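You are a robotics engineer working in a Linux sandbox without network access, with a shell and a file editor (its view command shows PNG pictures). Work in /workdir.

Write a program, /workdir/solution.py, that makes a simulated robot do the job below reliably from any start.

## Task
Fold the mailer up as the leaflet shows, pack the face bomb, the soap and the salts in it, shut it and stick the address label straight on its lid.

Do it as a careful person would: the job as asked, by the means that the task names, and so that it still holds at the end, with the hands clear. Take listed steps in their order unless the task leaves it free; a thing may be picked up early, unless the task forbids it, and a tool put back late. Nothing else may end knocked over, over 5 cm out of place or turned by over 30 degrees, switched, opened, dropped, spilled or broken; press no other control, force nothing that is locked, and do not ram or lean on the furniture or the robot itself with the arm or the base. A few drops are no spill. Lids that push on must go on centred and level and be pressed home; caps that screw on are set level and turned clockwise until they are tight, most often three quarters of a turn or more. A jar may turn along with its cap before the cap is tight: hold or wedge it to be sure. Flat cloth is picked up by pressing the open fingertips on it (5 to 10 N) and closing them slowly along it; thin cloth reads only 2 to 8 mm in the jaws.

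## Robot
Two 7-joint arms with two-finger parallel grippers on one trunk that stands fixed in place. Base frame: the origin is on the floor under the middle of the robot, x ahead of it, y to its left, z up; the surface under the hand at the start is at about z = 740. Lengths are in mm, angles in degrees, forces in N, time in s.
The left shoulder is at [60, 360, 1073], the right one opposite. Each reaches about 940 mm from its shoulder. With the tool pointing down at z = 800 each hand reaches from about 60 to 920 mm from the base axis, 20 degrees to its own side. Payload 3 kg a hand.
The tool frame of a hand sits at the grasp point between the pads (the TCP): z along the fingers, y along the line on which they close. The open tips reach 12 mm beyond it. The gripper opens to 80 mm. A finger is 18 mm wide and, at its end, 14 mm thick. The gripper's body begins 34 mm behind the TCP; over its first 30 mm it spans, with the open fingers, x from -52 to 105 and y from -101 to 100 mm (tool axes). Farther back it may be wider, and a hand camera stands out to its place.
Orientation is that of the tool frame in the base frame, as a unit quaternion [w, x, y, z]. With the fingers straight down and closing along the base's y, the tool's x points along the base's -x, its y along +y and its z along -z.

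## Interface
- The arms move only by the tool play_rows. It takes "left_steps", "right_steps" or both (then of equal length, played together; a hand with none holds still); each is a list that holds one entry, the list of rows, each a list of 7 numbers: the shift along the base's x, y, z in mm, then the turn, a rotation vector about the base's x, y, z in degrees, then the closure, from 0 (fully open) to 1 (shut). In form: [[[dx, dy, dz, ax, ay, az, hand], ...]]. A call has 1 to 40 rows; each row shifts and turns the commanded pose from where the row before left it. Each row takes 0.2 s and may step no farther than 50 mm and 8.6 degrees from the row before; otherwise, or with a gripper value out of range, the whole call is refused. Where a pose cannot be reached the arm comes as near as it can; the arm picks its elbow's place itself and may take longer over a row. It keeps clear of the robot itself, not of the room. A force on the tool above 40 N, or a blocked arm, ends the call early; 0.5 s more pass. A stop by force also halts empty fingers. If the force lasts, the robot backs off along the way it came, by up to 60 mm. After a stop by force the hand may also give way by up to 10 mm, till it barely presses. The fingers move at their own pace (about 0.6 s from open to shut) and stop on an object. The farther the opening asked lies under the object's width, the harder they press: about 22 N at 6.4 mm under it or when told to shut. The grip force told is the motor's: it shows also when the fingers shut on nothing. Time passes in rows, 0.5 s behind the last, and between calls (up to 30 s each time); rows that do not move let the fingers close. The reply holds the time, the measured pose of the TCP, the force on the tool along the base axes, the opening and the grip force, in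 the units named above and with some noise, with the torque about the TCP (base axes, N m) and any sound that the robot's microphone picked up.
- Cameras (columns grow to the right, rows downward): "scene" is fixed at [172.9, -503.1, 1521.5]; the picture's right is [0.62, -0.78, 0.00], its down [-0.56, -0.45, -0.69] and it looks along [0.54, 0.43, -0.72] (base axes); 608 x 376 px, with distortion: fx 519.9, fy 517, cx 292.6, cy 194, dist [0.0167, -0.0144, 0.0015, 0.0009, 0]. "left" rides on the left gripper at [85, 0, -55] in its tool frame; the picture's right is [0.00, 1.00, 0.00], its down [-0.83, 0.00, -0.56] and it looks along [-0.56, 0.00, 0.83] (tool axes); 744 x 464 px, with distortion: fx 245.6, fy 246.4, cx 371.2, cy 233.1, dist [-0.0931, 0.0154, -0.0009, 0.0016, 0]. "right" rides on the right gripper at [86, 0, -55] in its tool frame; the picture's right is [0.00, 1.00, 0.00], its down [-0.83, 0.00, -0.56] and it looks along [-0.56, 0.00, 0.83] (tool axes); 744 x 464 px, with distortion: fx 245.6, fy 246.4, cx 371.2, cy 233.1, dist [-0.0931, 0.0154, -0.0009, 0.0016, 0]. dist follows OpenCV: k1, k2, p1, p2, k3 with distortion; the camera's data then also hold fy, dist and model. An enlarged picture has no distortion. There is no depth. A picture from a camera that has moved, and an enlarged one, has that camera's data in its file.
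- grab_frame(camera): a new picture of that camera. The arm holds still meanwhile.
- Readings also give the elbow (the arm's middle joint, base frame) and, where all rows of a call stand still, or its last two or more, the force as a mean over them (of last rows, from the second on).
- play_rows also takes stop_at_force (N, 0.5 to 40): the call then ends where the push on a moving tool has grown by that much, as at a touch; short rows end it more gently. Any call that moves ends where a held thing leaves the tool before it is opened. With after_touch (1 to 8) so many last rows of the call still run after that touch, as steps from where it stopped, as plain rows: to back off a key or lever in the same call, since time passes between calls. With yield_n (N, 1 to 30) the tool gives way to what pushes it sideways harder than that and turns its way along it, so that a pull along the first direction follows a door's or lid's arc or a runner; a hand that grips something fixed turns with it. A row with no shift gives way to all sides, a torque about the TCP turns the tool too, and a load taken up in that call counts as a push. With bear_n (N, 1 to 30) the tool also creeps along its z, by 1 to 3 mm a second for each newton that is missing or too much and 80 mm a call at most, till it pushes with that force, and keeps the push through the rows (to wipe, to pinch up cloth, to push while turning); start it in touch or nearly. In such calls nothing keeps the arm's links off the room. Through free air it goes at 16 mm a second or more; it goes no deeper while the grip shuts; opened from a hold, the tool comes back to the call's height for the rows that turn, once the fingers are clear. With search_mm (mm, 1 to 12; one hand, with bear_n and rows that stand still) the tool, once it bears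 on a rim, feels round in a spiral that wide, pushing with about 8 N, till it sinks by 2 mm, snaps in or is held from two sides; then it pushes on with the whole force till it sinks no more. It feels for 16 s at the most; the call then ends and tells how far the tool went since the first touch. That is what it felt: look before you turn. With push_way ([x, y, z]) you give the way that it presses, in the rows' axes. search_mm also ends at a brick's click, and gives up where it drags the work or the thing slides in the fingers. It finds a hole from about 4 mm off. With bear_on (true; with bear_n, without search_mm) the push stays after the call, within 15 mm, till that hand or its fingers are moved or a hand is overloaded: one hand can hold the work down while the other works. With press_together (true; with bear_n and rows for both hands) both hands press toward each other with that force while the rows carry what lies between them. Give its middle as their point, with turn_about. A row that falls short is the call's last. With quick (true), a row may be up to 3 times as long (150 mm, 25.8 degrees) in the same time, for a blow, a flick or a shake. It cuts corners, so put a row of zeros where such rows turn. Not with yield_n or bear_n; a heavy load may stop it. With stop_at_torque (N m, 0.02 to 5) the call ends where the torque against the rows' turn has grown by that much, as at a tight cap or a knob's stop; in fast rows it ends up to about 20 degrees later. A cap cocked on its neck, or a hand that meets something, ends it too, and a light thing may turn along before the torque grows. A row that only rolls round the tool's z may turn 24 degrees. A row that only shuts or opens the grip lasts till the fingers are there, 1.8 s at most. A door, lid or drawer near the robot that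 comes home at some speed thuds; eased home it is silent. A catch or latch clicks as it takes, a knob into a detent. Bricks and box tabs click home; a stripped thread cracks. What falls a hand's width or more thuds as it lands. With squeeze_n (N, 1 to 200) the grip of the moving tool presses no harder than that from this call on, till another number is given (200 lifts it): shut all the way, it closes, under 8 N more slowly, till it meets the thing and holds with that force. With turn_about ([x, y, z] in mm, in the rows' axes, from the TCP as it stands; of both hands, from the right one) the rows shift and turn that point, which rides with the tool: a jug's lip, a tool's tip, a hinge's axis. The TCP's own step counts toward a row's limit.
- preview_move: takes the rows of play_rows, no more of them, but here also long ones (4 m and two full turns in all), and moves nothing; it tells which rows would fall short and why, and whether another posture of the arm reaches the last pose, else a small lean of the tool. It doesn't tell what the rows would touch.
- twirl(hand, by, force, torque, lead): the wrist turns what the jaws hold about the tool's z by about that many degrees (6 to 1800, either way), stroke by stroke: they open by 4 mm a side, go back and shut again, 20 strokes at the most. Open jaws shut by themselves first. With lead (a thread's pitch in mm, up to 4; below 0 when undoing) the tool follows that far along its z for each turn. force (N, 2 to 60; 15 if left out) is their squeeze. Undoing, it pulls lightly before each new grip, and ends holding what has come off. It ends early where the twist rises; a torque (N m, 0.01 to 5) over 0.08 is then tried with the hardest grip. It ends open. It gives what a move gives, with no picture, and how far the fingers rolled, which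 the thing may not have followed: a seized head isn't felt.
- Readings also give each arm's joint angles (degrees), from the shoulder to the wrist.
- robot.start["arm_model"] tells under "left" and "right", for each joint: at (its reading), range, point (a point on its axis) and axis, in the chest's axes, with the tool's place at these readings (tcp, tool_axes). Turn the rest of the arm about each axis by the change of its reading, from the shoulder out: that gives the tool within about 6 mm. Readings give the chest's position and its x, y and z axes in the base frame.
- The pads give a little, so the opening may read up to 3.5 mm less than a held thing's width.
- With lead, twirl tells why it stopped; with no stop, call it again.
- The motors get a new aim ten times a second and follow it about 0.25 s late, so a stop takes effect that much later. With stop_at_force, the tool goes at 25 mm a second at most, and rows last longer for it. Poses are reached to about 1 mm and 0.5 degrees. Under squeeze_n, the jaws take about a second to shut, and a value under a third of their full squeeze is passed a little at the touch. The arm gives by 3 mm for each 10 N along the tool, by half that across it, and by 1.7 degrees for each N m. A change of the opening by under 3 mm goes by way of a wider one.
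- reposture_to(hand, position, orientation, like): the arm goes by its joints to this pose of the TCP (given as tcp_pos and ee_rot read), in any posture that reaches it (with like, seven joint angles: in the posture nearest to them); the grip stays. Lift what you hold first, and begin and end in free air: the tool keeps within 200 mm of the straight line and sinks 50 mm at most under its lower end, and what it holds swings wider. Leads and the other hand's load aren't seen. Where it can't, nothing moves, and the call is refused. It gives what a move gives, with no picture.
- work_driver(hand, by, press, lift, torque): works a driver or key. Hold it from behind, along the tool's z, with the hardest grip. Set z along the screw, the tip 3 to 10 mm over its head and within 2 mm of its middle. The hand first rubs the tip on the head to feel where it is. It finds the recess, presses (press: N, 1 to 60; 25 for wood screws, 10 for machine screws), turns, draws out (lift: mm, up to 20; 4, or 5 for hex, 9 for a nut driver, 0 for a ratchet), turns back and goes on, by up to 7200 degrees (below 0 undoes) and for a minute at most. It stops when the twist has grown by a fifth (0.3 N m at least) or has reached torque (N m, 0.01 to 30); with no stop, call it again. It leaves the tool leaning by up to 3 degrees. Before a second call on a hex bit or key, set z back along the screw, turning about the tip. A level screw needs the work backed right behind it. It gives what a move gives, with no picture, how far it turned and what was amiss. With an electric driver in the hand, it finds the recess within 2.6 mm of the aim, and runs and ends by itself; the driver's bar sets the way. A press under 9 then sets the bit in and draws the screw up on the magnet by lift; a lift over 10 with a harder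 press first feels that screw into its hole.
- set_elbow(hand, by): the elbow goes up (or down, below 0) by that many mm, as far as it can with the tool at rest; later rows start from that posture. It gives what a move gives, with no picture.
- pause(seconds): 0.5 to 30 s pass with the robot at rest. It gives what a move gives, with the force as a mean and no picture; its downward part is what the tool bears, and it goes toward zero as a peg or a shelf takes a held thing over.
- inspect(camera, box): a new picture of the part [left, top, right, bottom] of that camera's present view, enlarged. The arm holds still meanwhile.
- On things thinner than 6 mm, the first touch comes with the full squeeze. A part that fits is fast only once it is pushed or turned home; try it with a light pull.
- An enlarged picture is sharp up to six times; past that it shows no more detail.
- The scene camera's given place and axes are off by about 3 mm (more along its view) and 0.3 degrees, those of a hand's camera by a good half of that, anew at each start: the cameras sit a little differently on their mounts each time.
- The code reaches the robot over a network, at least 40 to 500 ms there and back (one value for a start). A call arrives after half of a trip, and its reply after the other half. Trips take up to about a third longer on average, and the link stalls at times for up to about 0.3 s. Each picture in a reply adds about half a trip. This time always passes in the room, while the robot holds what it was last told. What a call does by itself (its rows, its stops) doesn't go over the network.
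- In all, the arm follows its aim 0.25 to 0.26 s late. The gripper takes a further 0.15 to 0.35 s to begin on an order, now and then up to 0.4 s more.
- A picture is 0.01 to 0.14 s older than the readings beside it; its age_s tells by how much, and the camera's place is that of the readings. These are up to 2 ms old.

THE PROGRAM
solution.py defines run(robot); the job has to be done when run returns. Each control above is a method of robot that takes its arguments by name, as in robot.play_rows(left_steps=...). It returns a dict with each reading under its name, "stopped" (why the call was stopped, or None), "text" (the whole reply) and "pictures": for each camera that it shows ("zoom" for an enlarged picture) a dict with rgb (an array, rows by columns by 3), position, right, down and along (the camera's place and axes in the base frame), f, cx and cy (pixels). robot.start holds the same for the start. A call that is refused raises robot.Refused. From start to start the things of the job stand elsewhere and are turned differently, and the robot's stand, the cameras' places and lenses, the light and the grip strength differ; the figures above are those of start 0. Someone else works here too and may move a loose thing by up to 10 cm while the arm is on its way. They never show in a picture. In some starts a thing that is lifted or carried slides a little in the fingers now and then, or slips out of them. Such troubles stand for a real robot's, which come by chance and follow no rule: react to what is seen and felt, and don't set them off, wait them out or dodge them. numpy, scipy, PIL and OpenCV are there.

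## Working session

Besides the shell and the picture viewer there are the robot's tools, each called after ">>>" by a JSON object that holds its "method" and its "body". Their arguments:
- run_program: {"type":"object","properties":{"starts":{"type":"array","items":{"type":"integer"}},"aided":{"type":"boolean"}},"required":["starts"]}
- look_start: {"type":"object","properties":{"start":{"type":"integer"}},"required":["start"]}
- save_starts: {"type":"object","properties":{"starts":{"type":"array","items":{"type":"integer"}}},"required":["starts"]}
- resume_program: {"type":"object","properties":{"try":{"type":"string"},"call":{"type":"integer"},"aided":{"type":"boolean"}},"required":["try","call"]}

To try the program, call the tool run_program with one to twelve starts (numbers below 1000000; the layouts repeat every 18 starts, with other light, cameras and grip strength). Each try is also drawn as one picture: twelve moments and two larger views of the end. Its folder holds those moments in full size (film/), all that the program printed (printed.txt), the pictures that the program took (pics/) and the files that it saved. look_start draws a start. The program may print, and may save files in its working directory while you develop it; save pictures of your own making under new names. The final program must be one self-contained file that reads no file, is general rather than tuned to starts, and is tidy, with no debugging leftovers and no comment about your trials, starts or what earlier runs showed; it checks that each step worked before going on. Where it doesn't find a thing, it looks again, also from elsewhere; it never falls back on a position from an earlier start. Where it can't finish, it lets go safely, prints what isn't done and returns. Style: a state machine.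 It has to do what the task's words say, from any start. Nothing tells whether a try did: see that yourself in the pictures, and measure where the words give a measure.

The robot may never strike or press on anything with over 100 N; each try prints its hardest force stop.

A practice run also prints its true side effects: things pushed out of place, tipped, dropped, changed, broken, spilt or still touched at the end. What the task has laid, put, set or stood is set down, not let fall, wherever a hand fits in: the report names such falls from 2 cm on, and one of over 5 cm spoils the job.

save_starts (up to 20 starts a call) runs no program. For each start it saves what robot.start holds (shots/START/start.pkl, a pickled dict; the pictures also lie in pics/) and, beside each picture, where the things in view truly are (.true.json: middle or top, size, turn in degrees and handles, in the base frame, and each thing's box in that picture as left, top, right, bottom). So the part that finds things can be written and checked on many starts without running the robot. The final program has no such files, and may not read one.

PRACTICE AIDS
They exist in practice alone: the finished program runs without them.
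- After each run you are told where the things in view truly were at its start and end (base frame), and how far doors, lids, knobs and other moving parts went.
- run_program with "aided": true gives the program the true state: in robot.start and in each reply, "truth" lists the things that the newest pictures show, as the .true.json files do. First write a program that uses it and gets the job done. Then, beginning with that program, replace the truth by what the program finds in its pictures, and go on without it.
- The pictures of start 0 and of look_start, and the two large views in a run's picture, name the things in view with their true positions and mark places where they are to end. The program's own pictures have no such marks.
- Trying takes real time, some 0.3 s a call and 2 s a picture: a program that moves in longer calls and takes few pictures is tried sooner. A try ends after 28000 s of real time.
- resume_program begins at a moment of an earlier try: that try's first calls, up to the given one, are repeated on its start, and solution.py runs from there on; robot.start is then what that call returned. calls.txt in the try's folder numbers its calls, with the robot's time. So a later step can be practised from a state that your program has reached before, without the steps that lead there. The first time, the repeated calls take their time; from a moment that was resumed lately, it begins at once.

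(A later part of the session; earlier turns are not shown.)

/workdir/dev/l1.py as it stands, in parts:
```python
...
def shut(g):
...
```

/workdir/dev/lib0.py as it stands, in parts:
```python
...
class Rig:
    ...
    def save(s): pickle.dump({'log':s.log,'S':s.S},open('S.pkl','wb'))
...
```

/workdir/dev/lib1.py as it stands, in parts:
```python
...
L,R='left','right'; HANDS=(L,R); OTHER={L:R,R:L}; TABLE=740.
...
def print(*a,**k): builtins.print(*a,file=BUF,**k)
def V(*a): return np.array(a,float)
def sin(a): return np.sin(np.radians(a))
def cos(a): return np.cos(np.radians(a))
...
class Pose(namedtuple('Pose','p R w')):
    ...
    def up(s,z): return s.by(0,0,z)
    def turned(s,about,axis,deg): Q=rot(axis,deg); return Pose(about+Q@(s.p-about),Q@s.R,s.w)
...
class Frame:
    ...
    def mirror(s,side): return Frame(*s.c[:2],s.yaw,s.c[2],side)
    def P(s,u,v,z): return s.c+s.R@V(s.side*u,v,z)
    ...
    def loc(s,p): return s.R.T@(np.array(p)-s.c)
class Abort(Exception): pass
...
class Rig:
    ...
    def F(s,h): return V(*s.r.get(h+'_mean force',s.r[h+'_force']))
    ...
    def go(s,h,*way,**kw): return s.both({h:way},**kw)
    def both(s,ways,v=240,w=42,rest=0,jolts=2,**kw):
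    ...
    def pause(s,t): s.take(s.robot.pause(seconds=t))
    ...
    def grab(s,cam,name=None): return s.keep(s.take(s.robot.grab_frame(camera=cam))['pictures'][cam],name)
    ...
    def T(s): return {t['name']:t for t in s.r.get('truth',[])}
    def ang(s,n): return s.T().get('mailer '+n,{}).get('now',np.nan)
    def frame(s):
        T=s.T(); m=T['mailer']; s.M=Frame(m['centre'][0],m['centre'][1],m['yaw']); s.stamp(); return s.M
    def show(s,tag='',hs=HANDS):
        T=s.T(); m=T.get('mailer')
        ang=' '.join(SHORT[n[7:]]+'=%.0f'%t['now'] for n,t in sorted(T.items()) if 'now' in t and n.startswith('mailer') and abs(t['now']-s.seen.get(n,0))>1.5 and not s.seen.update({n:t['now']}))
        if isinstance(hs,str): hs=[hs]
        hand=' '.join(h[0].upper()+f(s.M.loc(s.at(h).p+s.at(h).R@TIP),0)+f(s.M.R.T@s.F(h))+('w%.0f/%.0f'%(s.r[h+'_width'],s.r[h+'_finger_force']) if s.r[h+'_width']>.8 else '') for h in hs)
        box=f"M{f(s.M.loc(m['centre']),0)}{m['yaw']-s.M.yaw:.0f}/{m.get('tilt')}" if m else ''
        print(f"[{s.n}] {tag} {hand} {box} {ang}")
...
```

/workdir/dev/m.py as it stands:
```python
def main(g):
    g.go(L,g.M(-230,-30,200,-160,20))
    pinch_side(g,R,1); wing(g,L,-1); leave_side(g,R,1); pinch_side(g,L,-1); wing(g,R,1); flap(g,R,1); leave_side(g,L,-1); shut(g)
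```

```bash
cd /workdir; ls shots/17 shots/17/pics; python3 -c "
import json,glob
for f in sorted(glob.glob('shots/17/pics/*scene*.true.json')):
    d=json.load(open(f))
    for t in (d if isinstance(d,list) else d['things']): print(t)
"; ls pics | head -80; cat runs/053_start17/out.txt | tail -40
```

```text
shots/17:
pics
start.pkl

shots/17/pics:
000_left.json
000_left.png
000_left.true.json
000_right.json
000_right.png
000_right.true.json
000_scene.json
000_scene.png
000_scene.true.json
{'name': 'mailer', 'centre': [548.0, -18.0, 741.0], 'size': [196.0, 108.0, 3.0], 'yaw': -97.0, 'tilt': 0, 'foot_top_z': [740.0, 743.0], 'box': [228, 203, 293, 255]}
{'name': 'face bomb', 'centre': [472.0, 265.0, 756.0], 'size': [46.0, 46.0, 23.0], 'yaw': -139.0, 'tilt': 0, 'foot_top_z': [744.0, 767.0], 'box': [181, 179, 197, 192]}
{'name': 'mailer inside', 'top': [552.0, -18.0, 743.0], 'size': [152.0, 81.0], 'yaw': -97.0}
{'name': 'soap', 'centre': [556.0, 278.0, 754.0], 'size': [44.0, 44.0, 20.0], 'yaw': -81.0, 'tilt': 0, 'foot_top_z': [744.0, 764.0], 'box': [203, 167, 218, 180]}
{'name': 'salts', 'centre': [640.0, 292.0, 755.0], 'size': [40.0, 60.0, 22.0], 'yaw': -81.0, 'tilt': 0, 'foot_top_z': [744.0, 766.0], 'box': [221, 154, 243, 172]}
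{'name': 'address label', 'centre': [600.0, -459.0, 815.0], 'size': [60.0, 80.0, 0.0], 'yaw': -70.0, 'tilt': 0, 'foot_top_z': [814.0, 816.0], 'box': [366, 285, 407, 320]}
{'name': 'mailer right wall top', 'centre': [530.0, -177.0, 741.0], 'moves': 'turns', 'axis': [-0.99, 0.12, 0.0], 'pivot': [530.0, -173.0, 741.0], 'now': 0.0, 'shut_open': [90.0, 0.0], 'box': [268, 256, 305, 271]}
{'name': 'mailer right inner wall', 'centre': [526.0, -208.0, 741.0], 'handles': [[524.0, -229.0, 741.0]], 'moves': 'turns', 'axis': [-0.99, 0.12, 0.0], 'pivot': [529.0, -180.0, 741.0], 'now': 0.0, 'shut_open': [90.0, 0.0], 'box': [269, 258, 315, 286]}
{'name': 'mailer right outer wall', 'centre': [533.0, -144.0, 741.0], 'moves': 'turns', 'axis': [-0.99, 0.12, 0.0], 'pivot': [537.0, -115.0, 741.0], 'now': -0.0, 'shut_open': [90.0, 0.0], 'box': [257, 242, 305, 270]}
{'name': 'mailer right front ear', 'centre': [453.0, -126.0, 741.0], 'handles': [[455.0, -145.0, 741.0]], 'moves': 'turns', 'axis': [-0.99, 0.12, 0.0], 'pivot': [454.0, -102.0, 741.0], 'now': -0.0, 'shut_open': [90.0, 0.0], 'box': [237, 255, 263, 273]}
{'name': 'mailer right back ear', 'centre': [616.0, -145.0, 741.0], 'handles': [[610.0, -163.0, 741.0]], 'moves': 'turns', 'axis': [-0.99, 0.12, 0.0], 'pivot': [620.0, -122.0, 741.0], 'now': 0.0, 'shut_open': [90.0, 0.0], 'box': [294, 235, 315, 253]}
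{'name': 'mailer right lid wing', 'centre': [700.0, -144.0, 741.0], 'handles': [[708.0, -165.0, 741.0]], 'moves': 'turns', 'axis': [-0.99, 0.12, 0.0], 'pivot': [700.0, -123.0, 741.0], 'now': 0.0, 'shut_open': [90.0, 0.0], 'box': [312, 222, 345, 239]}
{'name': 'mailer front wall', 'centre': [466.0, -8.0, 741.0], 'moves': 'turns', 'axis': [0.12, 0.99, 0.0], 'pivot': [495.0, -12.0, 741.0], 'now': 0.0, 'shut_open': [90.0, 0.0], 'box': [208, 215, 257, 263]}
{'name': 'mailer back wall', 'centre': [631.0, -27.0, 741.0], 'moves': 'turns', 'axis': [-0.12, -0.99, 0.0], 'pivot': [602.0, -24.0, 741.0], 'now': -0.0, 'shut_open': [90.0, 0.0], 'box': [263, 197, 312, 242]}
{'name': 'order pan', 'centre': [556.0, 278.0, 745.0], 'size': [115.0, 260.0, 11.0], 'yaw': -81.0, 'tilt': 0, 'foot_top_z': [740.0, 751.0], 'box': [167, 153, 253, 202]}
{'name': 'mailer lid', 'centre': [712.0, -37.0, 741.0], 'moves': 'turns', 'axis': [-0.12, -0.99, 0.0], 'pivot': [659.0, -31.0, 741.0], 'now': -0.0, 'shut_open': [90.0, 0.0], 'box': [281, 194, 343, 233]}
m.png
m2.png
ortho.png
scenes0.png
scenes1.png
[158] pinch R(94,-29,39)(0.1,-0.4,4.8)w9/41 M(-1,-0,1)0/0 B=91 F=87 iL=90 lid=-14 feR=90 iR=99 oR=90 tR=81
[161]  L(-126,33,122)(-2.5,0.5,-0.6) M(0,-2,2)1/0 wgL=32 oL=90 tL=89 beR=90
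[162]  L(-67,43,122)(-0.9,-1.2,-0.1) M(2,1,2)-1/0 wgL=158 lid=-9
[164] free L(-200,-1,151)(-0.4,0.7,-0.3) M(0,-1,2)0/0 wgL=91 lid=-3
    park right (3,9,9,152,-33,-1,28) (-11,3,19,139,3,34,-36)
[167] pinch L(-94,-31,39)(-0.9,-0.2,4.9)w9/41 M(1,1,2)0/0 feL=90
[170]  R(126,34,120)(1.3,1.0,-1.0) M(0,-1,2)0/0 beL=90 wgR=33
[171]  R(68,43,121)(0.9,-1.0,-0.6) M(-1,1,2)1/0 lid=-7 wgR=160
[173] free R(200,-1,152)(-0.4,-0.2,0.9) M(-1,-0,1)1/0 lid=-2 wgR=92
[177] bent R(19,100,170)(-0.8,-0.8,6.6)w3/41 M(-0,1,1)0/0 lid=-20 flap=51
[180] above R(20,83,180)(-0.2,0.4,-0.3)w80/0 M(1,1,2)0/0 lid=-3 flap=23
[181]  R(19,70,165)(0.6,-0.7,6.9)w80/0 M(1,1,1)0/0 lid=-6 flap=48
[183]  R(19,47,130)(-1.4,-1.6,2.9)w80/0 M(1,1,1)0/0 B=84 tR=79 flap=95
[185] free R(150,60,259)(-0.2,-0.4,0.1) M(1,1,1)0/0 lid=-3
    park left (21,11,0,149,-1,-0,0) (-17,9,29,133,-2,35,-34)
[191] l55 L(-9,-68,49)(0.6,-2.0,-0.9)w70/0 R(30,21,125)(-0.2,2.8,2.1) M(1,-1,2)-1/0 B=91 lid=30 flap=48
[194] l42 L(-10,-108,117)(0.5,0.1,0.0)w70/0 R(29,5,114)(0.6,1.3,3.8) M(-0,-25,1)-5/0 lid=27
[195]  L(-10,-65,120)(-0.4,-1.2,-0.1)w70/0 R(29,5,114)(0.6,1.6,3.2) M(0,-30,1)-6/0 lid=24
[196] l40 L(-9,-63,107)(-1.0,-2.5,1.2)w70/0 R(30,5,112)(2.5,3.8,3.2) M(-2,-38,1)-7/0 lid=16 flap=59
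[197] l36 L(-10,-61,93)(-1.7,-5.4,2.4)w70/0 R(30,2,110)(1.1,5.0,8.5) M(-2,-38,1)-7/0 lid=19 flap=72
[198] l31 L(-10,-59,79)(-1.8,-10.3,-0.5)w70/0 R(30,2,107)(-0.2,16.0,15.3) M(-2,-38,1)-7/0 flap=87
[198] ABORT L(-10,-59,79)(-1.8,-10.3,-0.5)w70/0 R(30,2,107)(-0.2,16.0,15.3) M(-2,-38,1)-7/0 
```

```bash
cd /workdir; ls runs; grep -l -i leaflet runs/*/out.txt | head; ls runs/001*/ runs/002*/; cat runs/050_start17/out.txt | tail -30; cat runs/049_start17/out.txt | tail -30
```

```text
002_start1
003_start1
004_start0
005_start0
006_start2
007_start2
008_start2
009_start12
010_start12
011_start12
012_start12
013_start0
014_start12
015_start12
016_start12
017_start12
018_start2
019_start2
020_start2
021_start6
022_start6
023_start6
024_start17
025_start17
026_start17
027_start17
028_start17
029_start17
030_start17
031_start17
032_start17
033_start17
034_start17
035_start17
036_start17
037_start17
038_start17
039_start17
040_start17
041_start17
042_start17
043_start17
044_start17
045_start17
046_start17
047_start17
048_start17
049_start17
050_start17
051_start17
052_start17
053_start17
runs/002_start1/:
pics
[232]  L(-10,-107,115)(0.2,-0.3,0.7)w70/0 R(30,4,115)(-0.2,1.1,0.0) M(0,-2,1)0/0 B=91 F=87 wgL=90 lid=44 beR=90 iR=101 wgR=92 oR=90 tR=78 flap=77
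[233]  L(-11,-63,105)(-0.4,0.2,-0.6)w70/0 R(31,5,115)(1.0,0.1,0.8) M(0,-2,1)0/0 flap=85
[234] l40 L(-10,-60,95)(0.3,-0.1,-0.2)w70/0 R(31,3,113)(0.2,0.0,0.0) M(0,-3,1)0/0 tL=88 lid=45 flap=96
[235] l36 L(-10,-57,85)(0.3,-0.6,-0.5)w70/0 R(30,-1,109)(-0.1,1.0,0.4) M(0,-3,1)0/0 feL=89 lid=49 flap=104
[236] l31 L(-10,-53,74)(-0.3,-0.8,1.5)w70/0 R(31,-4,103)(0.1,0.2,-0.4) M(0,-2,1)0/0 lid=54 flap=113
[237] l26 L(-10,-54,64)(-0.2,-0.7,-0.1)w70/0 R(31,-9,97)(-0.0,-0.8,2.4) M(0,-2,1)0/0 lid=60
[238] l21 L(-9,-55,63)(0.6,-0.3,3.4)w70/0 R(31,-11,90)(0.2,1.4,1.4) M(0,-2,1)0/0 lid=66
[240] l12 R(30,-15,79)(-0.2,-0.2,2.4) M(0,-2,1)0/0 lid=74 flap=100
[241] l6 R(30,-16,71)(0.7,0.2,2.4) M(0,-2,1)0/0 lid=81 flap=97
[242] l3 R(30,-17,66)(0.6,-0.6,2.6) M(0,-2,1)0/0 lid=85 flap=95
[243] l0 R(30,-17,63)(0.4,-1.1,2.5) M(0,-2,1)0/0 lid=88
[244]  R(30,-17,60)(0.1,-0.3,2.3) M(0,-2,1)0/0 lid=91
[245]  R(30,-17,59)(2.6,-2.9,9.2) M(0,-2,1)0/0 
[246]  R(31,-16,66)(-0.0,0.1,1.5) M(0,-2,1)0/0 lid=85
[248] free R(30,50,222)(0.7,-0.2,0.1) M(0,-2,1)0/0 iL=91 oL=90 lid=66 flap=102
[249]  L(-10,-126,66)(-0.1,-0.0,-0.0)w70/0 R(30,50,222)(0.0,-0.0,0.0) M(0,-2,1)0/0 
[216] l30 L(-11,-67,48)(-0.7,-2.0,0.4)w70/0 R(30,-5,100)(0.1,2.4,1.2) M(-1,-1,2)0/0 B=91 F=86 feL=89 wgL=90 lid=57 beR=90 iR=102 wgR=92 oR=90 tR=78 flap=100
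[217] tucked L(-10,-54,69)(0.1,-0.5,0.2)w70/0 R(30,-5,100)(-0.4,0.7,2.5) M(0,-1,1)0/0 tL=88 flap=111
[218] l25 L(-10,-54,69)(-0.2,-1.0,-0.1)w70/0 R(30,-9,94)(0.7,1.7,1.6) M(0,-1,1)0/0 lid=63
[219] l20 L(-10,-54,69)(0.1,-1.6,-0.1)w70/0 R(30,-12,89)(0.3,0.8,2.9) M(-1,-1,1)0/0 lid=67
[222] l12 L(-10,-70,50)(0.1,0.1,0.5)w70/0 R(30,-15,77)(0.6,-0.3,2.2) M(-1,-1,1)0/0 lid=76 flap=99
[223] l6 L(-10,-70,50)(0.1,-0.3,0.2)w70/0 R(30,-16,70)(0.1,0.8,2.6) M(0,-1,1)0/0 lid=81
[224] l3 L(-10,-70,50)(0.1,-0.4,0.1)w70/0 R(30,-17,65)(0.2,-0.9,2.1) M(0,-1,1)0/0 lid=86
[225] l0 L(-10,-70,50)(0.4,0.1,0.1)w70/0 R(30,-17,60)(0.2,0.1,2.6) M(0,-1,1)0/0 lid=90
[226]  R(30,-17,59)(1.0,-1.4,5.1) M(0,-1,1)0/0 
[228] free R(30,49,219)(0.8,-0.2,0.0) M(0,-1,1)0/0 iL=91 oL=90 lid=55
[229]  L(-10,-70,50)(0.0,-0.0,-0.0)w70/0 R(30,49,219)(-0.0,-0.0,0.0) M(0,-1,1)0/0 ls: cannot access 'runs/001*/': No such file or directory
```

```bash
cd /workdir; for d in runs/00[2-9]*; do echo $d; ls $d $d/pics | tr '\n' ' '; echo; done | cut -c1-700
```

```text
runs/002_start1
runs/002_start1: pics  runs/002_start1/pics: 000_left.json 000_left.png 000_right.json 000_right.png 000_scene.json 000_scene.png 
runs/003_start1
runs/003_start1: calls.txt feeder.png film film.png l_12.png l_34.png l_45.png l_67.png l_89.png l_all.png mailer.png pics printed.txt solution.py tray.png  runs/003_start1/pics: 000_left.json 000_left.png 000_right.json 000_right.png 000_scene.json 000_scene.png 001_zoom.json 001_zoom.png 002_zoom.json 002_zoom.png 003_zoom.json 003_zoom.png 004_zoom.json 004_zoom.png 005_zoom.json 005_zoom.png 006_zoom.json 006_zoom.png 007_zoom.json 007_zoom.png 008_zoom.json 008_zoom.png 009_zoom.json 009_zoom.png 
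runs/004_start0
runs/004_start0: S.pkl calls.txt film film.png fing.png pics printed.txt solution.py z0.png z1.png z2.png z3.png z4.png z5.png z6.png z7.png z8.png  runs/004_start0/pics: 000_left.json 000_left.png 000_right.json 000_right.png 000_scene.json 000_scene.png 002_right.json 002_right.png 003_zoom.json 003_zoom.png 004_zoom.json 004_zoom.png 005_zoom.json 005_zoom.png 006_zoom.json 006_zoom.png 007_zoom.json 007_zoom.png 009_zoom.json 009_zoom.png 010_zoom.json 010_zoom.png 011_zoom.json 011_zoom.png 012_zoom.json 012_zoom.png 013_zoom.json 013_zoom.png 
runs/005_start0
runs/005_start0: S.pkl a.png az.png azz.png b.png bz.png bzz.png calls.txt czz.png d.png dz.png film film.png pics printed.txt solution.py  runs/005_start0/pics: 000_left.json 000_left.png 000_right.json 000_right.png 000_scene.json 000_scene.png 003_right.json 003_right.png 004_zoom.json 004_zoom.png 006_zoom.json 006_zoom.png 008_right.json 008_right.png 009_zoom.json 009_zoom.png 010_zoom.json 010_zoom.png 013_zoom.json 013_zoom.png 015_right.json 015_right.png 016_zoom.json 016_zoom.png 
runs/006_start2
runs/006_start2: S.pkl calls.txt film film.png l1.png out.txt pics printed.txt r0.png r1.png s0.png s1.png solution.py  runs/006_start2/pics: 000_left.json 000_left.png 000_right.json 000_right.png 000_scene.json 000_scene.png 002_scene.json 002_scene.png 012_right.json 012_right.png 029_right.json 029_right.png 030_left.json 030_left.png 031_scene.json 031_scene.png 
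runs/007_start2
runs/007_start2: S.pkl calls.txt film film.png out.txt pics printed.txt r1.png solution.py  runs/007_start2/pics: 000_left.json 000_left.png 000_right.json 000_right.png 000_scene.json 000_scene.png 002_right.json 002_right.png 025_right.json 025_right.png 
runs/008_start2
runs/008_start2: S.pkl calls.txt film film.png l0.png l1.png out.txt pics printed.txt solution.py  runs/008_start2/pics: 000_left.json 000_left.png 000_right.json 000_right.png 000_scene.json 000_scene.png 002_left.json 002_left.png 024_left.json 024_left.png 
runs/009_start12
runs/009_start12: S.pkl calls.txt film film.png l0.png l1.png out.txt pics printed.txt solution.py  runs/009_start12/pics: 000_left.json 000_left.png 000_right.json 000_right.png 000_scene.json 000_scene.png 002_left.json 002_left.png 051_left.json 051_left.png 
```

View /workdir/runs/003_start1/l_all.png

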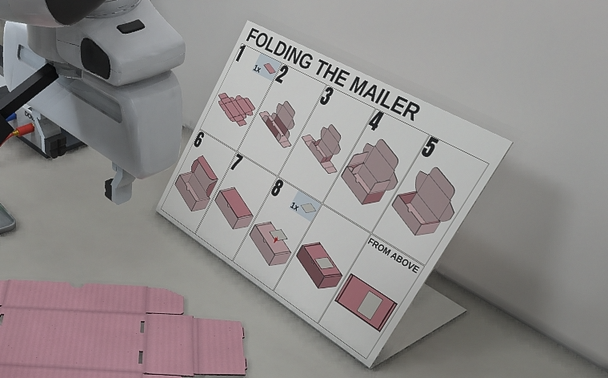

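View /workdir/runs/003_start1/l_67.png

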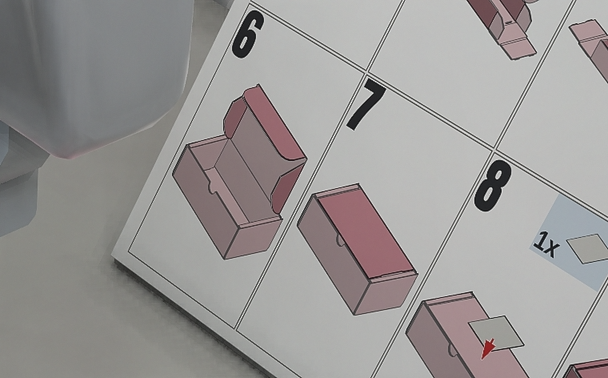

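```bash
cd /workdir; cat dev/l1_old.py | sed -n 1,60p; tail -22 runs/053_start17/calls.txt | cut -c1-150; python3 - <<'E'
from PIL import Image
import glob
fs=['runs/003_start1/feeder.png']+['runs/005_start0/%s.png'%n for n in('azz','bzz','czz','dz')]+['runs/004_start0/z8.png']
ims=[Image.open(f).resize((600,375)) for f in fs]
m=Image.new('RGB',(1800,750))
for i,im in enumerate(ims): m.paste(im,(i%3*600,i//3*375))
m.save('pics/m.png')
E
```

```text
def flap(g):
    pinch_front(g,R,1); M=g.frame(); W=60
    def on(v,z,w=W): return M(-15,v+w/2,z,180,20,w=w,at=TOE)
    def held(lid,flap,w=0): return M(-15,55-104.5*sin(lid),95.5+104.5*cos(lid),180,20,w=w).turned(M.P(0,55-104.5*sin(lid),59.5+104.5*cos(lid)),M.R[:,0],lid+flap)
    g.go(L,M(-120,0,260,-135,20,w=80),held(-10,10,80).up(45),100,held(-10,10,80)); g.go(L,held(-10,10))
    g.go(L,held(-20,32),held(-30,55),v=50,rest=15); g.grab(L); g.show('bent')
    g.go(L,held(-15,26),v=50); g.go(L,held(-15,26,W)); g.go(L,on(40,225),v=100); g.grab(L,'f0'); g.show('above')
    B=g.ang('back wall'); lid=g.ang('lid')+B-90; now=g.ang('tuck flap')
    def at(lid,flap):
        d=lid+flap; r,s=(51.5,7) if d<=90 else (44.5,0)
        return on(54+58*cos(B)-104.5*sin(lid)-r*sin(d)+s,59.5+104.5*cos(lid)+r*cos(d)+1.5*sin(d))
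    g.go(L,at(lid,now).up(8),15,at(lid,now).up(-3),rest=2); g.show('touch')
    g.go(L,at(-12,40).up(-3),v=15); g.show('z')
    g.go(L,at(-15,60),at(-22,90),at(-25,115),v=30); g.grab(L,'f1'); g.show('f115')
    def clamp(n,s,w): return on(59-n,164-s,w).turned(M.P(0,59,59.5),M.R[:,0],-21)
    g.go(L,clamp(35,18,W),clamp(29,27,W),v=30); g.show('f130',L)
    g.go(L,clamp(27,30,45),clamp(26,32,34),v=30); g.show('f140',L)
    for w in(22,15,11): g.go(L,clamp(w-2,36,w)); g.show('',L)
    g.pause(10); g.go(L,clamp(62,36,80),60,clamp(62,-40,80)); g.grab(L,'f2'); g.show('free',L)
    g.go(L,M(-200,20,220,180,30,w=70)); unpinch(g,R,1)
def pinch_side(g,h,side):
    M=g.frame().mirror(side); hold=M(95,-32,38,-90,20,w=44)
    g.go(h,M(170,-50,110,-70,20,w=44),hold.up(50),100,hold,hold.grip(0),10,hold.grip(0).up(-2),rest=2); g.show('pinch',h)
def leave_side(g,h,side):
    a=g.aim[h].grip(44); g.go(h,a,100,a.up(40),240,g.M.mirror(side)(200,-60,130,-70,20,w=44))
def wing(g,h,side,shut):
    M=g.frame().mirror(side); W=70
    def on(u,v,w=W): return M(u,v+W/2,121,0,78,w=w)
    g.go(h,M(210,60,170,0,50,w=W),on(170,100),100,on(122,100)); g.grab(h,'g0'+h); g.show('',h)
    g.go(h,on(122,50),on(113,26),v=60); g.show('',h)
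    g.go(h,on(100,14),on(86,10),v=60); g.show('',h)
    g.go(h,on(55,16),v=60); g.grab(h,'g1'+h); g.show('',h)
    for w in(40,shut): g.go(h,on(55,16,w)); g.show('',h)
    g.pause(8); g.go(h,on(55,16,80),80,on(160,16,80)); g.grab(h,'g2'+h); g.show('free',h)
    g.go(h,M(210,0,170,0,40,w=44))
def shut(g):
    M=g.frame()
    def on(a,t=80): return M(30,55-t*cos(a)+1.5*sin(a),59.5+t*sin(a)+1.5*cos(a),90,8,at=HEEL)
    def stop(v,z): return M(-10,v,z,-90,33,w=70,at=HEEL)
    g.both({L:[M(-150,-110,130,-90,25,w=70),stop(-85,90),stop(-75,40)],R:[M(200,0,220,0,10),M(120,100,220,60,8),M(30,100,200,90,8),M(30,100,145,90,8)]})
    g.go(L,30,stop(-59,53))
    g.go(R,on(90),on(70),on(55),on(40),30,on(30),v=60,rest=2); g.grab(L,'c0'); g.show('l30')
    g.go(L,30,stop(-59,72),15,stop(-46,74),rest=2); g.show('tucked')
    for a in(25,20): g.go(R,on(a),v=20,rest=2); g.show('l%d'%a)
    g.grab(L,'c1')
    if g.F(R)[2]>10: raise Abort()
    g.go(L,30,stop(-62,74),stop(-62,53))
    for a in(12,6,3,0):
        g.go(R,on(a),v=20,rest=2); g.show('l%d'%a)
        if g.F(R)[2]>12: break
    g.go(R,10,g.aim[R].up(-3),rest=10); g.show('',R)
    g.go(R,30,on(20),on(50),100,M(30,50,220,90,8)); g.grab(L,'c2'); g.show('free',R); g.pause(20); g.show()
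177 478.4 s grab_frame
178 479.6 s play_rows
179 481.4 s play_rows
180 482.6 s play_rows
181 484.6 s play_rows
182 486.8 s play_rows
183 486.8 s grab_frame
184 490.3 s play_rows
185 490.4 s grab_frame
186 493.7 s play_rows
187 495.6 s reposture_to
188 500.1 s play_rows
189 501.3 s play_rows
190 503.7 s play_rows
191 503.8 s grab_frame
192 506.0 s play_rows
193 507.2 s play_rows
194 507.3 s grab_frame
195 509.1 s play_rows
196 510.3 s play_rows
197 511.5 s play_rows
198 512.7 s play_rows
```

View /workdir/pics/m.png

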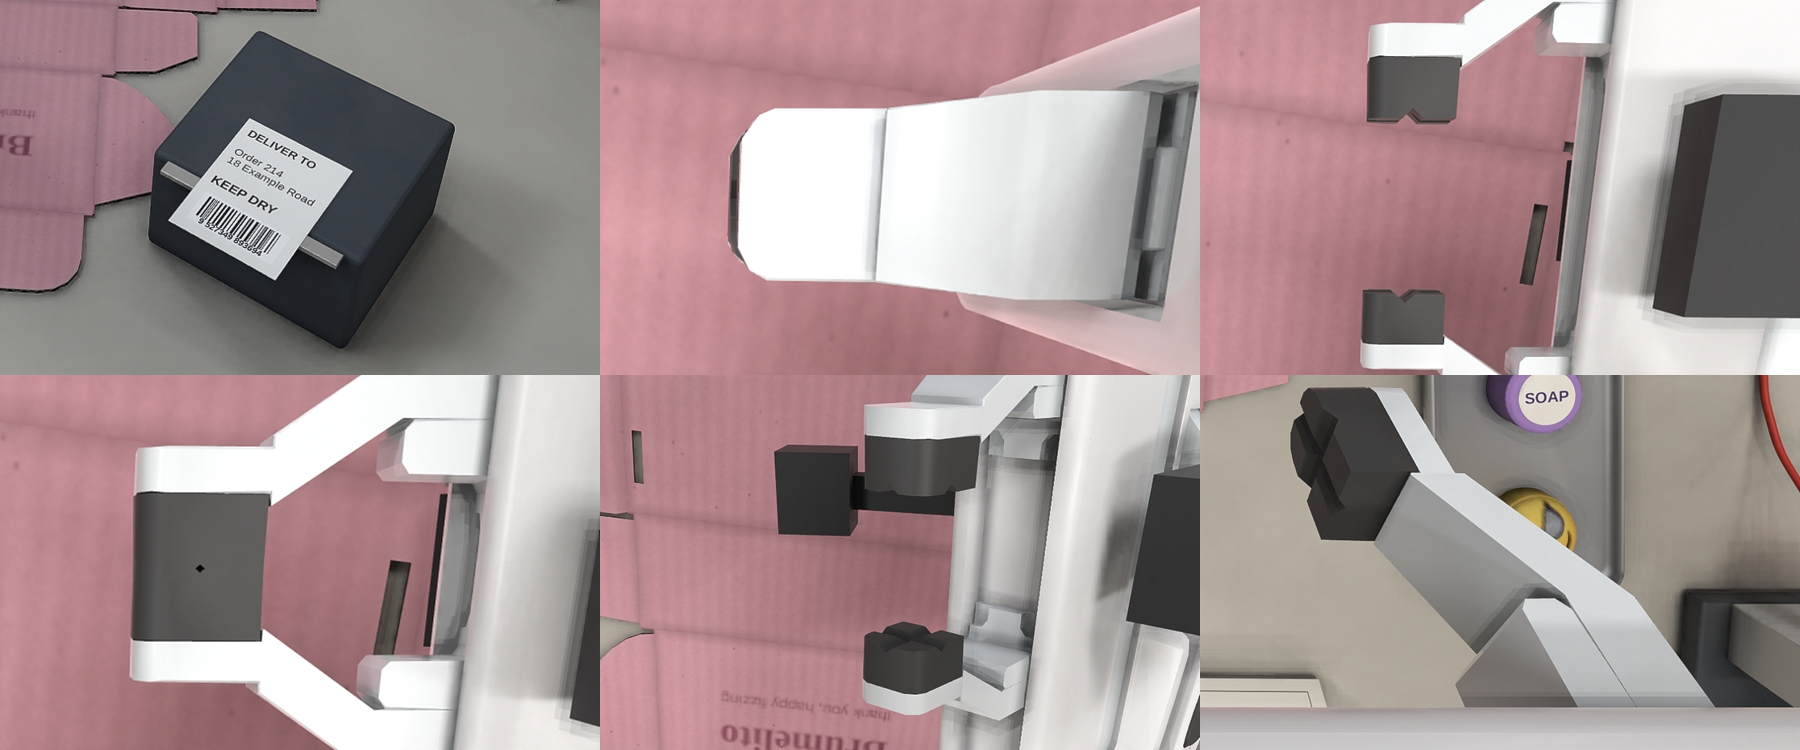

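```bash
cd /workdir/dev; python3 - <<'E'
s=open('l1.py').read()
i=s.index('def shut(g):')
s=s[:i]+'''def shut(g,h,side):
    M=g.frame().mirror(side); W=44; S1,S2=39,30
    def ridge(a): return V(54-104.5*cos(a),59.5+104.5*sin(a))
    def hand(q,y,roll): return M(10,*q,0,15,w=W,at=(8.7,y,12.2)).turned(M.P(0,*q),M.R[:,0],-roll)
    def on_flap(a,p,roll):
        d=p-a; out=14*(-d>roll)
        return hand(ridge(a)-(S2+out)*V(cos(d),sin(d))+1.5*V(-sin(d),cos(d)),W/2+out,roll)
    def on_lid(a,roll):
        out=14*(roll>a)
        return hand(ridge(a)+(S1+out)*V(cos(a),-sin(a))+1.5*V(sin(a),cos(a)),-W/2-out,roll)
    g.go(h,M(90,40,250,0,20,w=W)); g.grab(h,'c0'); g.show('look',h)
    B=g.ang('back wall'); a0=180-B-g.ang('lid')+(90-B)*.55; p0=g.ang('tuck flap')+(90-B)*.55
    g.go(h,on_flap(a0,p0,20).up(25),40,on_flap(a0,p0,20),on_flap(a0-6,p0+14,20)); g.show('touch',h)
    for a,p in((78,80),(70,100),(62,107)):
        g.go(h,on_flap(a,p,min(20,a-44)),v=40); g.show('a%d'%a,h)
    for a in(50,40,32,26,22): g.go(h,on_lid(a,max(a-44,-19)),v=40); g.show('a%d'%a,h)
    g.grab(h,'c1')
    for a,roll in((16,-12),(10,0),(5,10),(0,15)):
        if g.F(h)[2]>15: raise Abort()
        g.go(h,on_lid(a,roll),v=20,rest=2); g.show('a%d'%a,h)
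    for k in range(2): g.go(h,10,g.aim[h].up(-3),rest=10); g.show('',h)
    g.go(h,20,on_lid(3,15),rest=5); g.show('',h)
    g.go(h,20,on_lid(3,15).up(30),100,M(90,0,180,0,15,w=W)); g.grab(h,'c2'); g.show('free',h); g.pause(20); g.show()
'''
open('l1.py','w').write(s)
open('m.py','w').write('def main(g):\n    shut(g,R,1)\n')
E
./mk lib1.py f1.py p1.py l1.py m.py @53:187
```

```text
053_start17 187 495.6
```

>>> {"method": "resume_program", "body": {"try": "053_start17", "call": 187, "aided": true}}

```text
start 17: the program crashed; ended at 497 s after 2 calls; force stops 0; side effects: none; picture: runs/054_start17/film.png
truly, at the start (base frame, mm): mailer middle [548.0, -18.0, 741.0], turned -97.0 degrees; face bomb middle [472.0, 265.0, 756.0], turned -139.0 degrees; mailer inside top [552.0, -18.0, 743.0], turned -97.0 degrees; soap middle [556.0, 278.0, 754.0], turned -81.0 degrees; salts middle [640.0, 292.0, 755.0], turned -81.0 degrees; address label middle [600.0, -459.0, 815.0], turned -70.0 degrees; mailer right wall top middle [530.0, -177.0, 741.0], turned to 0.0 degrees (shut 90.0, open 0.0); mailer right inner wall middle [526.0, -208.0, 741.0], turned to 0.0 degrees (shut 90.0, open 0.0); mailer right outer wall middle [533.0, -144.0, 741.0], turned to -0.0 degrees (shut 90.0, open 0.0); mailer right front ear middle [453.0, -126.0, 741.0], turned to -0.0 degrees (shut 90.0, open 0.0); mailer right back ear middle [616.0, -145.0, 741.0], turned to 0.0 degrees (shut 90.0, open 0.0); mailer right lid wing middle [700.0, -144.0, 741.0], turned to 0.0 degrees (shut 90.0, open 0.0); mailer front wall middle [466.0, -8.0, 741.0], turned to 0.0 degrees (shut 90.0, open 0.0); mailer back wall middle [631.0, -27.0, 741.0], turned to -0.0 degrees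 (shut 90.0, open 0.0); order pan middle [556.0, 278.0, 745.0], turned -81.0 degrees; mailer lid middle [712.0, -37.0, 741.0], turned to -0.0 degrees (shut 90.0, open 0.0)
truly, at the end (base frame, mm): mailer middle [553.0, -20.0, 741.0], turned -92.0 degrees; face bomb middle [567.0, 25.0, 755.0], turned -148.0 degrees; mailer inside top [557.0, -21.0, 743.0], turned -92.0 degrees; soap middle [569.0, -66.0, 753.0], turned -94.0 degrees; salts middle [553.0, -17.0, 754.0], turned -92.0 degrees; address label middle [600.0, -459.0, 815.0], turned -70.0 degrees; mailer tuck flap middle [614.0, -23.0, 922.0], turned to 48.5 degrees (shut 90.0, open 0.0); mailer right lid wing middle [597.0, -108.0, 855.0], turned to 92.2 degrees (shut 90.0, open 0.0); mailer lid middle [622.0, -23.0, 851.0], turned to -3.2 degrees (shut 90.0, open 0.0); order pan middle [557.0, 253.0, 745.0], turned -83.0 degrees; mailer left lid wing middle [604.0, 64.0, 855.0], turned to 91.2 degrees (shut 90.0, open 0.0); mailer right wall top middle [549.0, -116.0, 800.0], turned to 79.3 degrees (shut 90.0, open 0.0); mailer left wall top middle [557.0, 75.0, 800.0], turned to 88.8 degrees (shut 90.0, open 0.0); mailer left outer wall middle [557.0, 78.0, 771.0], turned to 89.5 degrees (shut 90.0, open 0.0); mailer right back ear middle [582.0, -117.0, 772.0], turned to 89.4 degrees (shut 90.0, open 0.0); mailer left back ear middle [590.0, 73.0, 772.0], turned to 89.4 degrees (shut 90.0, open 0.0)
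truly, parts that move: mailer right wall top turns from 90 (shut) to 0 (open) degrees: 0 at the start, 0 to 81.2 on the way, 79.3 at the end; mailer right inner wall turns from 90 (shut) to 0 (open) degrees: 0 at the start, 0 to 99.9 on the way, 99.9 at the end; mailer right outer wall turns from 90 (shut) to 0 (open) degrees: -0 at the start, -0 to 90.3 on the way, 89.6 at the end; mailer right front ear turns from 90 (shut) to 0 (open) degrees: -0 at the start, -0 to 89.8 on the way, 89.5 at the end; mailer right back ear turns from 90 (shut) to 0 (open) degrees: 0 at the start, 0 to 89.4 on the way, 89.4 at the end; mailer right lid wing turns from 90 (shut) to 0 (open) degrees: 0 at the start, -0.4 to 159.5 on the way, 92.2 at the end; mailer front wall turns from 90 (shut) to 0 (open) degrees: 0 at the start, 0 to 86.6 on the way, 86.5 at the end; mailer back wall turns from 90 (shut) to 0 (open) degrees: -0 at the start, -0 to 91.2 on the way, 83.9 at the end
Traceback (most recent call last):
  File "solution.py", line 141, in run
    try: main(g)
         ~~~~^^^
  File "solution.py", line 321, in main
    shut(g,R,1)
    ~~~~^^^^^^^
  File "solution.py", line 309, in shut
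    g.go(h,on_flap(a0,p0,20).up(25),40,on_flap(a0,p0,20),on_flap(a0-6,p0+14,20)); g.show('touch',h)
    ~~~~^^^^^^^^^^^^^^^^^^^^^^^^^^^^^^^^^^^^^^^^^^^^^^^^^^^^^^^^^^^^^^^^^^^^^^^^
  File "solution.py", line 76, in go
    def go(s,h,*way,**kw): return s.both({h:way},**kw)
                                  ~~~~~~^^^^^^^^^^^^^^
  File "solution.py", line 78, in both
    rows={h:s.rows(h,way,v,w) for h,way in ways.items()}
            ~~~~~~^^^^^^^^^^^
  File "solution.py", line 68, in rows
    n=max(1,int(np.ceil(max(np.linalg.norm(b.p-a.p)/(v*.2),np.degrees(np.linalg.norm(rv))/(w*.2)))))
            ~~~^^^^^^^^^^^^^^^^^^^^^^^^^^^^^^^^^^^^^^^^^^^^^^^^^^^^^^^^^^^^^^^^^^^^^^^^^^^^^^^^^^^^
ValueError: cannot convert float NaN to integer
```

```bash
cd /workdir; ./last
```

```text
/workdir/runs/054_start17
[189] look R(90,40,251)(0.8,0.6,0.0)w44/0 M(0,0,1)0/0 beL=89 wgL=91 oL=90 tL=89 lid=-3 beR=89 wgR=92 tR=79 flap=48
Traceback (most recent call last):
  File "solution.py", line 141, in run
    try: main(g)
         ~~~~^^^
  File "solution.py", line 321, in main
    shut(g,R,1)
    ~~~~^^^^^^^
  File "solution.py", line 309, in shut
    g.go(h,on_flap(a0,p0,20).up(25),40,on_flap(a0,p0,20),on_flap(a0-6,p0+14,20)); g.show('touch',h)
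    ~~~~^^^^^^^^^^^^^^^^^^^^^^^^^^^^^^^^^^^^^^^^^^^^^^^^^^^^^^^^^^^^^^^^^^^^^^^^
  File "solution.py", line 76, in go
    def go(s,h,*way,**kw): return s.both({h:way},**kw)
                                  ~~~~~~^^^^^^^^^^^^^^
  File "solution.py", line 78, in both
    rows={h:s.rows(h,way,v,w) for h,way in ways.items()}
            ~~~~~~^^^^^^^^^^^
  File "solution.py", line 68, in rows
    n=max(1,int(np.ceil(max(np.linalg.norm(b.p-a.p)/(v*.2),np.degrees(np.linalg.norm(rv))/(w*.2)))))
            ~~~^^^^^^^^^^^^^^^^^^^^^^^^^^^^^^^^^^^^^^^^^^^^^^^^^^^^^^^^^^^^^^^^^^^^^^^^^^^^^^^^^^^^
ValueError: cannot convert float NaN to integer
```

```bash
cd /workdir/dev; python3 - <<'E'
s=open('l1.py').read()
s=s.replace("""B=g.ang('back wall'); a0=180-B-g.ang('lid')+(90-B)*.55; p0=g.ang('tuck flap')+(90-B)*.55""","""t=g.T()['mailer tuck flap']; r=M.loc(t['pivot']); d=M.loc(t['centre'])-r; a0=90+np.degrees((r[1]-54)/104.5); p0=a0-np.degrees(np.arctan2(d[2],-d[1])); print(a0,p0)""")
open('l1.py','w').write(s)
E
./mk lib1.py f1.py p1.py l1.py m.py @53:187
```

```text
053_start17 187 495.6
```

>>> {"method": "resume_program", "body": {"try": "053_start17", "call": 187, "aided": true}}

```text
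start 17: the program ran to its end; ended at 548 s after 22 calls; force stops 0; side effects: none; picture: runs/055_start17/film.png
truly, at the start (base frame, mm): mailer middle [548.0, -18.0, 741.0], turned -97.0 degrees; face bomb middle [472.0, 265.0, 756.0], turned -139.0 degrees; mailer inside top [552.0, -18.0, 743.0], turned -97.0 degrees; soap middle [556.0, 278.0, 754.0], turned -81.0 degrees; salts middle [640.0, 292.0, 755.0], turned -81.0 degrees; address label middle [600.0, -459.0, 815.0], turned -70.0 degrees; mailer right wall top middle [530.0, -177.0, 741.0], turned to 0.0 degrees (shut 90.0, open 0.0); mailer right inner wall middle [526.0, -208.0, 741.0], turned to 0.0 degrees (shut 90.0, open 0.0); mailer right outer wall middle [533.0, -144.0, 741.0], turned to -0.0 degrees (shut 90.0, open 0.0); mailer right front ear middle [453.0, -126.0, 741.0], turned to -0.0 degrees (shut 90.0, open 0.0); mailer right back ear middle [616.0, -145.0, 741.0], turned to 0.0 degrees (shut 90.0, open 0.0); mailer right lid wing middle [700.0, -144.0, 741.0], turned to 0.0 degrees (shut 90.0, open 0.0); mailer front wall middle [466.0, -8.0, 741.0], turned to 0.0 degrees (shut 90.0, open 0.0); mailer back wall middle [631.0, -27.0, 741.0], turned to -0.0 degrees (shut 90.0, open 0.0); order pan middle [556.0, 278.0, 745.0], turned -81.0 degrees; mailer lid middle [712.0, -37.0, 741.0], turned to -0.0 degrees (shut 90.0, open 0.0)
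truly, at the end (base frame, mm): mailer middle [567.0, -23.0, 741.0], turned -92.0 degrees; face bomb middle [578.0, 25.0, 755.0], turned -147.0 degrees; mailer inside top [571.0, -23.0, 743.0], turned -92.0 degrees; soap middle [581.0, -72.0, 753.0], turned -93.0 degrees; salts middle [564.0, -20.0, 754.0], turned -92.0 degrees; address label middle [600.0, -459.0, 815.0], turned -70.0 degrees; mailer right lid wing middle [563.0, -109.0, 814.0], turned to 92.1 degrees (shut 90.0, open 0.0); mailer tuck flap middle [511.0, -21.0, 861.0], turned to 37.7 degrees (shut 90.0, open 0.0); mailer right wall top middle [564.0, -118.0, 800.0], turned to 79.1 degrees (shut 90.0, open 0.0); mailer lid middle [579.0, -24.0, 831.0], turned to 54.0 degrees (shut 90.0, open 0.0); mailer right inner wall middle [564.0, -115.0, 772.0], turned to 100.1 degrees (shut 90.0, open 0.0); mailer right outer wall middle [564.0, -122.0, 771.0], turned to 89.6 degrees (shut 90.0, open 0.0); mailer right front ear middle [532.0, -117.0, 771.0], turned to 89.5 degrees (shut 90.0, open 0.0); mailer right back ear middle [594.0, -119.0, 769.0], turned to 89.5 degrees (shut 90.0, open 0.0); mailer front wall middle [511.0, -21.0, 770.0], turned to 86.5 degrees (shut 90.0, open 0.0); order pan middle [557.0, 253.0, 745.0], turned -83.0 degrees
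truly, parts that move: mailer right wall top turns from 90 (shut) to 0 (open) degrees: 0 at the start, 0 to 79.3 on the way, 79.1 at the end; mailer right inner wall turns from 90 (shut) to 0 (open) degrees: 0 at the start, 0 to 100.1 on the way, 100.1 at the end; mailer right outer wall turns from 90 (shut) to 0 (open) degrees: -0 at the start, -0 to 89.6 on the way, 89.6 at the end; mailer right front ear turns from 90 (shut) to 0 (open) degrees: -0 at the start, -0 to 89.5 on the way, 89.5 at the end; mailer right back ear turns from 90 (shut) to 0 (open) degrees: 0 at the start, 0 to 89.5 on the way, 89.5 at the end; mailer right lid wing turns from 90 (shut) to 0 (open) degrees: 0 at the start, 0 to 92.2 on the way, 92.1 at the end; mailer front wall turns from 90 (shut) to 0 (open) degrees: 0 at the start, 0 to 86.5 on the way, 86.5 at the end; mailer back wall turns from 90 (shut) to 0 (open) degrees: -0 at the start, -0 to 88.2 on the way, 88.2 at the end
```

```bash
cd /workdir; ./last 3 1 c0 c1 c2
```

```text
/workdir/runs/055_start17
[189] look R(90,40,251)(0.8,0.6,0.0)w44/0 M(0,0,1)0/0 beL=89 wgL=91 oL=90 tL=89 lid=-3 beR=89 wgR=92 tR=79 flap=48
102.6613757907377 51.36509445214449
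[190] touch R(2,63,178)(-0.7,1.1,0.6)w44/0 M(0,0,1)0/0 B=84 lid=6 iR=100 flap=57
[191] a78 R(1,24,157)(0.2,-1.0,1.8)w44/0 M(0,0,1)0/0 B=86 F=86 lid=20 flap=71
[192] a70 R(1,13,140)(1.1,-1.5,5.5)w44/2 M(0,0,1)0/0 lid=27 flap=89
[193] a62 R(1,4,128)(0.2,-1.8,5.2)w45/2 M(0,0,1)0/0 iL=90 lid=35 flap=96
[194] a50 R(2,-10,117)(1.0,-1.6,3.0)w44/2 M(1,4,1)0/0 B=88 lid=46 feR=90 flap=92
[195] a40 R(2,-18,104)(0.4,-0.1,2.9)w44/2 M(2,9,1)0/0 lid=57 flap=83
[196] a32 R(2,-23,94)(0.3,-0.9,1.4)w44/0 M(2,13,1)0/0 lid=65 flap=75
[197] a26 R(2,-26,86)(0.7,0.9,1.8)w44/1 M(1,16,1)0/0 feL=89 lid=71 flap=69
[198] a22 R(2,-28,80)(0.4,-0.3,1.7)w44/0 M(1,16,1)0/0 lid=74 flap=64
[200] a16 R(1,-31,77)(-0.4,0.3,1.8)w44/1 M(1,16,1)0/0 lid=79 flap=53
[201] a10 R(2,-33,75)(-0.7,-0.4,1.4)w44/0 M(1,16,1)0/0 lid=83
[202] a5 R(2,-33,75)(0.6,0.2,4.0)w44/0 M(1,16,1)0/0 lid=86 flap=44
[203] a0 R(1,-31,75)(1.3,-1.1,7.3)w43/0 M(1,16,1)0/0 flap=33
[204]  R(1,-32,74)(2.1,-1.9,10.6)w43/0 M(1,16,1)0/0 lid=87 flap=30
[205]  R(1,-32,72)(1.3,-2.3,15.2)w43/0 M(1,16,1)0/0 flap=18
[206]  R(1,-31,76)(-0.3,-0.7,3.3)w44/0 M(1,16,1)0/0 flap=30
[208] free R(90,-0,179)(0.1,0.1,-0.4)w44/0 M(3,14,1)0/0 lid=54 oR=90 flap=38
[209]  L(-260,20,180)(0.0,0.1,-0.0)w44/0 R(89,-0,180)(0.0,-0.0,-0.0)w44/0 M(3,14,1)0/0 
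```

```bash
cd /workdir/dev
python3 - <<'E'
s=open('l1.py').read()
i=s.index('def shut(g,h,side):')
s=s[:i]+'''def shut(g):
    M=g.frame(); W=60
    def heel(v,z,pitch=15): return M(0,v,z,-90,pitch,w=W,at=HEEL)
    def arc(b,r=98,pitch=15): return heel(54-r*cos(b),59.5+r*sin(b),pitch)
    def back(v,z): return M(0,v,z,90,15,w=W,at=HEEL)
    def on(a,t=62): return M(0,55-t*cos(a)+1.5*sin(a),59.5+t*sin(a)+1.5*cos(a),90,15,w=W,at=HEEL).up(17.4*sin(max(0,15-a)))
    g.both({L:[M(-120,0,260,-110,10,w=W),heel(50,250,5)],R:[M(220,100,150,20,10,w=W),M(150,140,100,70,10,w=W)]}); g.grab(L,'c0'); g.show('look')
    t=g.T()['mailer tuck flap']; r=M.loc(t['pivot']); d=M.loc(t['centre'])-r; d/=np.linalg.norm(d); q=r+47*d
    g.go(L,60,heel(q[1]+19,q[2]+3,5),heel(q[1]+5,q[2]-8,5)); g.show('touch',L)
    for b,r,p in((68,116,8),(56,110,12),(46,106,15)): g.go(L,arc(b,r,p),v=50); g.show('b%d'%b,L)
    g.go(R,back(120,70),back(75,48),30,back(56,48)); g.show('stop')
    for b,r,p in((38,101,17),(28,98,20),(18,98,20),(10,98,20),(4,99,20)): g.go(L,arc(b,r,p).up(6*(b<5)),v=50); g.show('b%d'%b)
    g.grab(L,'c1')
    g.both({R:[back(62,70),back(50,100),on(35),30,on(22)],L:[20,heel(-47,74,28)]},v=100); g.show('on')
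    g.go(R,on(18),v=20); g.go(L,30,heel(-70,80,28),100,heel(-110,90,20)); g.show('off')
    for a in(12,6,0):
        if g.F(R)[2]>15: raise Abort()
        g.go(R,on(a),v=20,rest=3); g.show('a%d'%a,R)
    for k in range(2): g.go(R,10,g.aim[R].up(-3),rest=10); g.show('',R)
    g.go(R,20,on(3),rest=5); g.show('',R)
    g.go(R,20,on(3).up(30),100,back(60,180)); g.grab(L,'c2'); g.show('free',R); g.pause(20); g.show()
'''
open('l1.py','w').write(s)
open('m.py','w').write('def main(g):\n    shut(g)\n')
E
./mk lib1.py f1.py p1.py l1.py m.py @53:187
```

```text
053_start17 187 495.6
```

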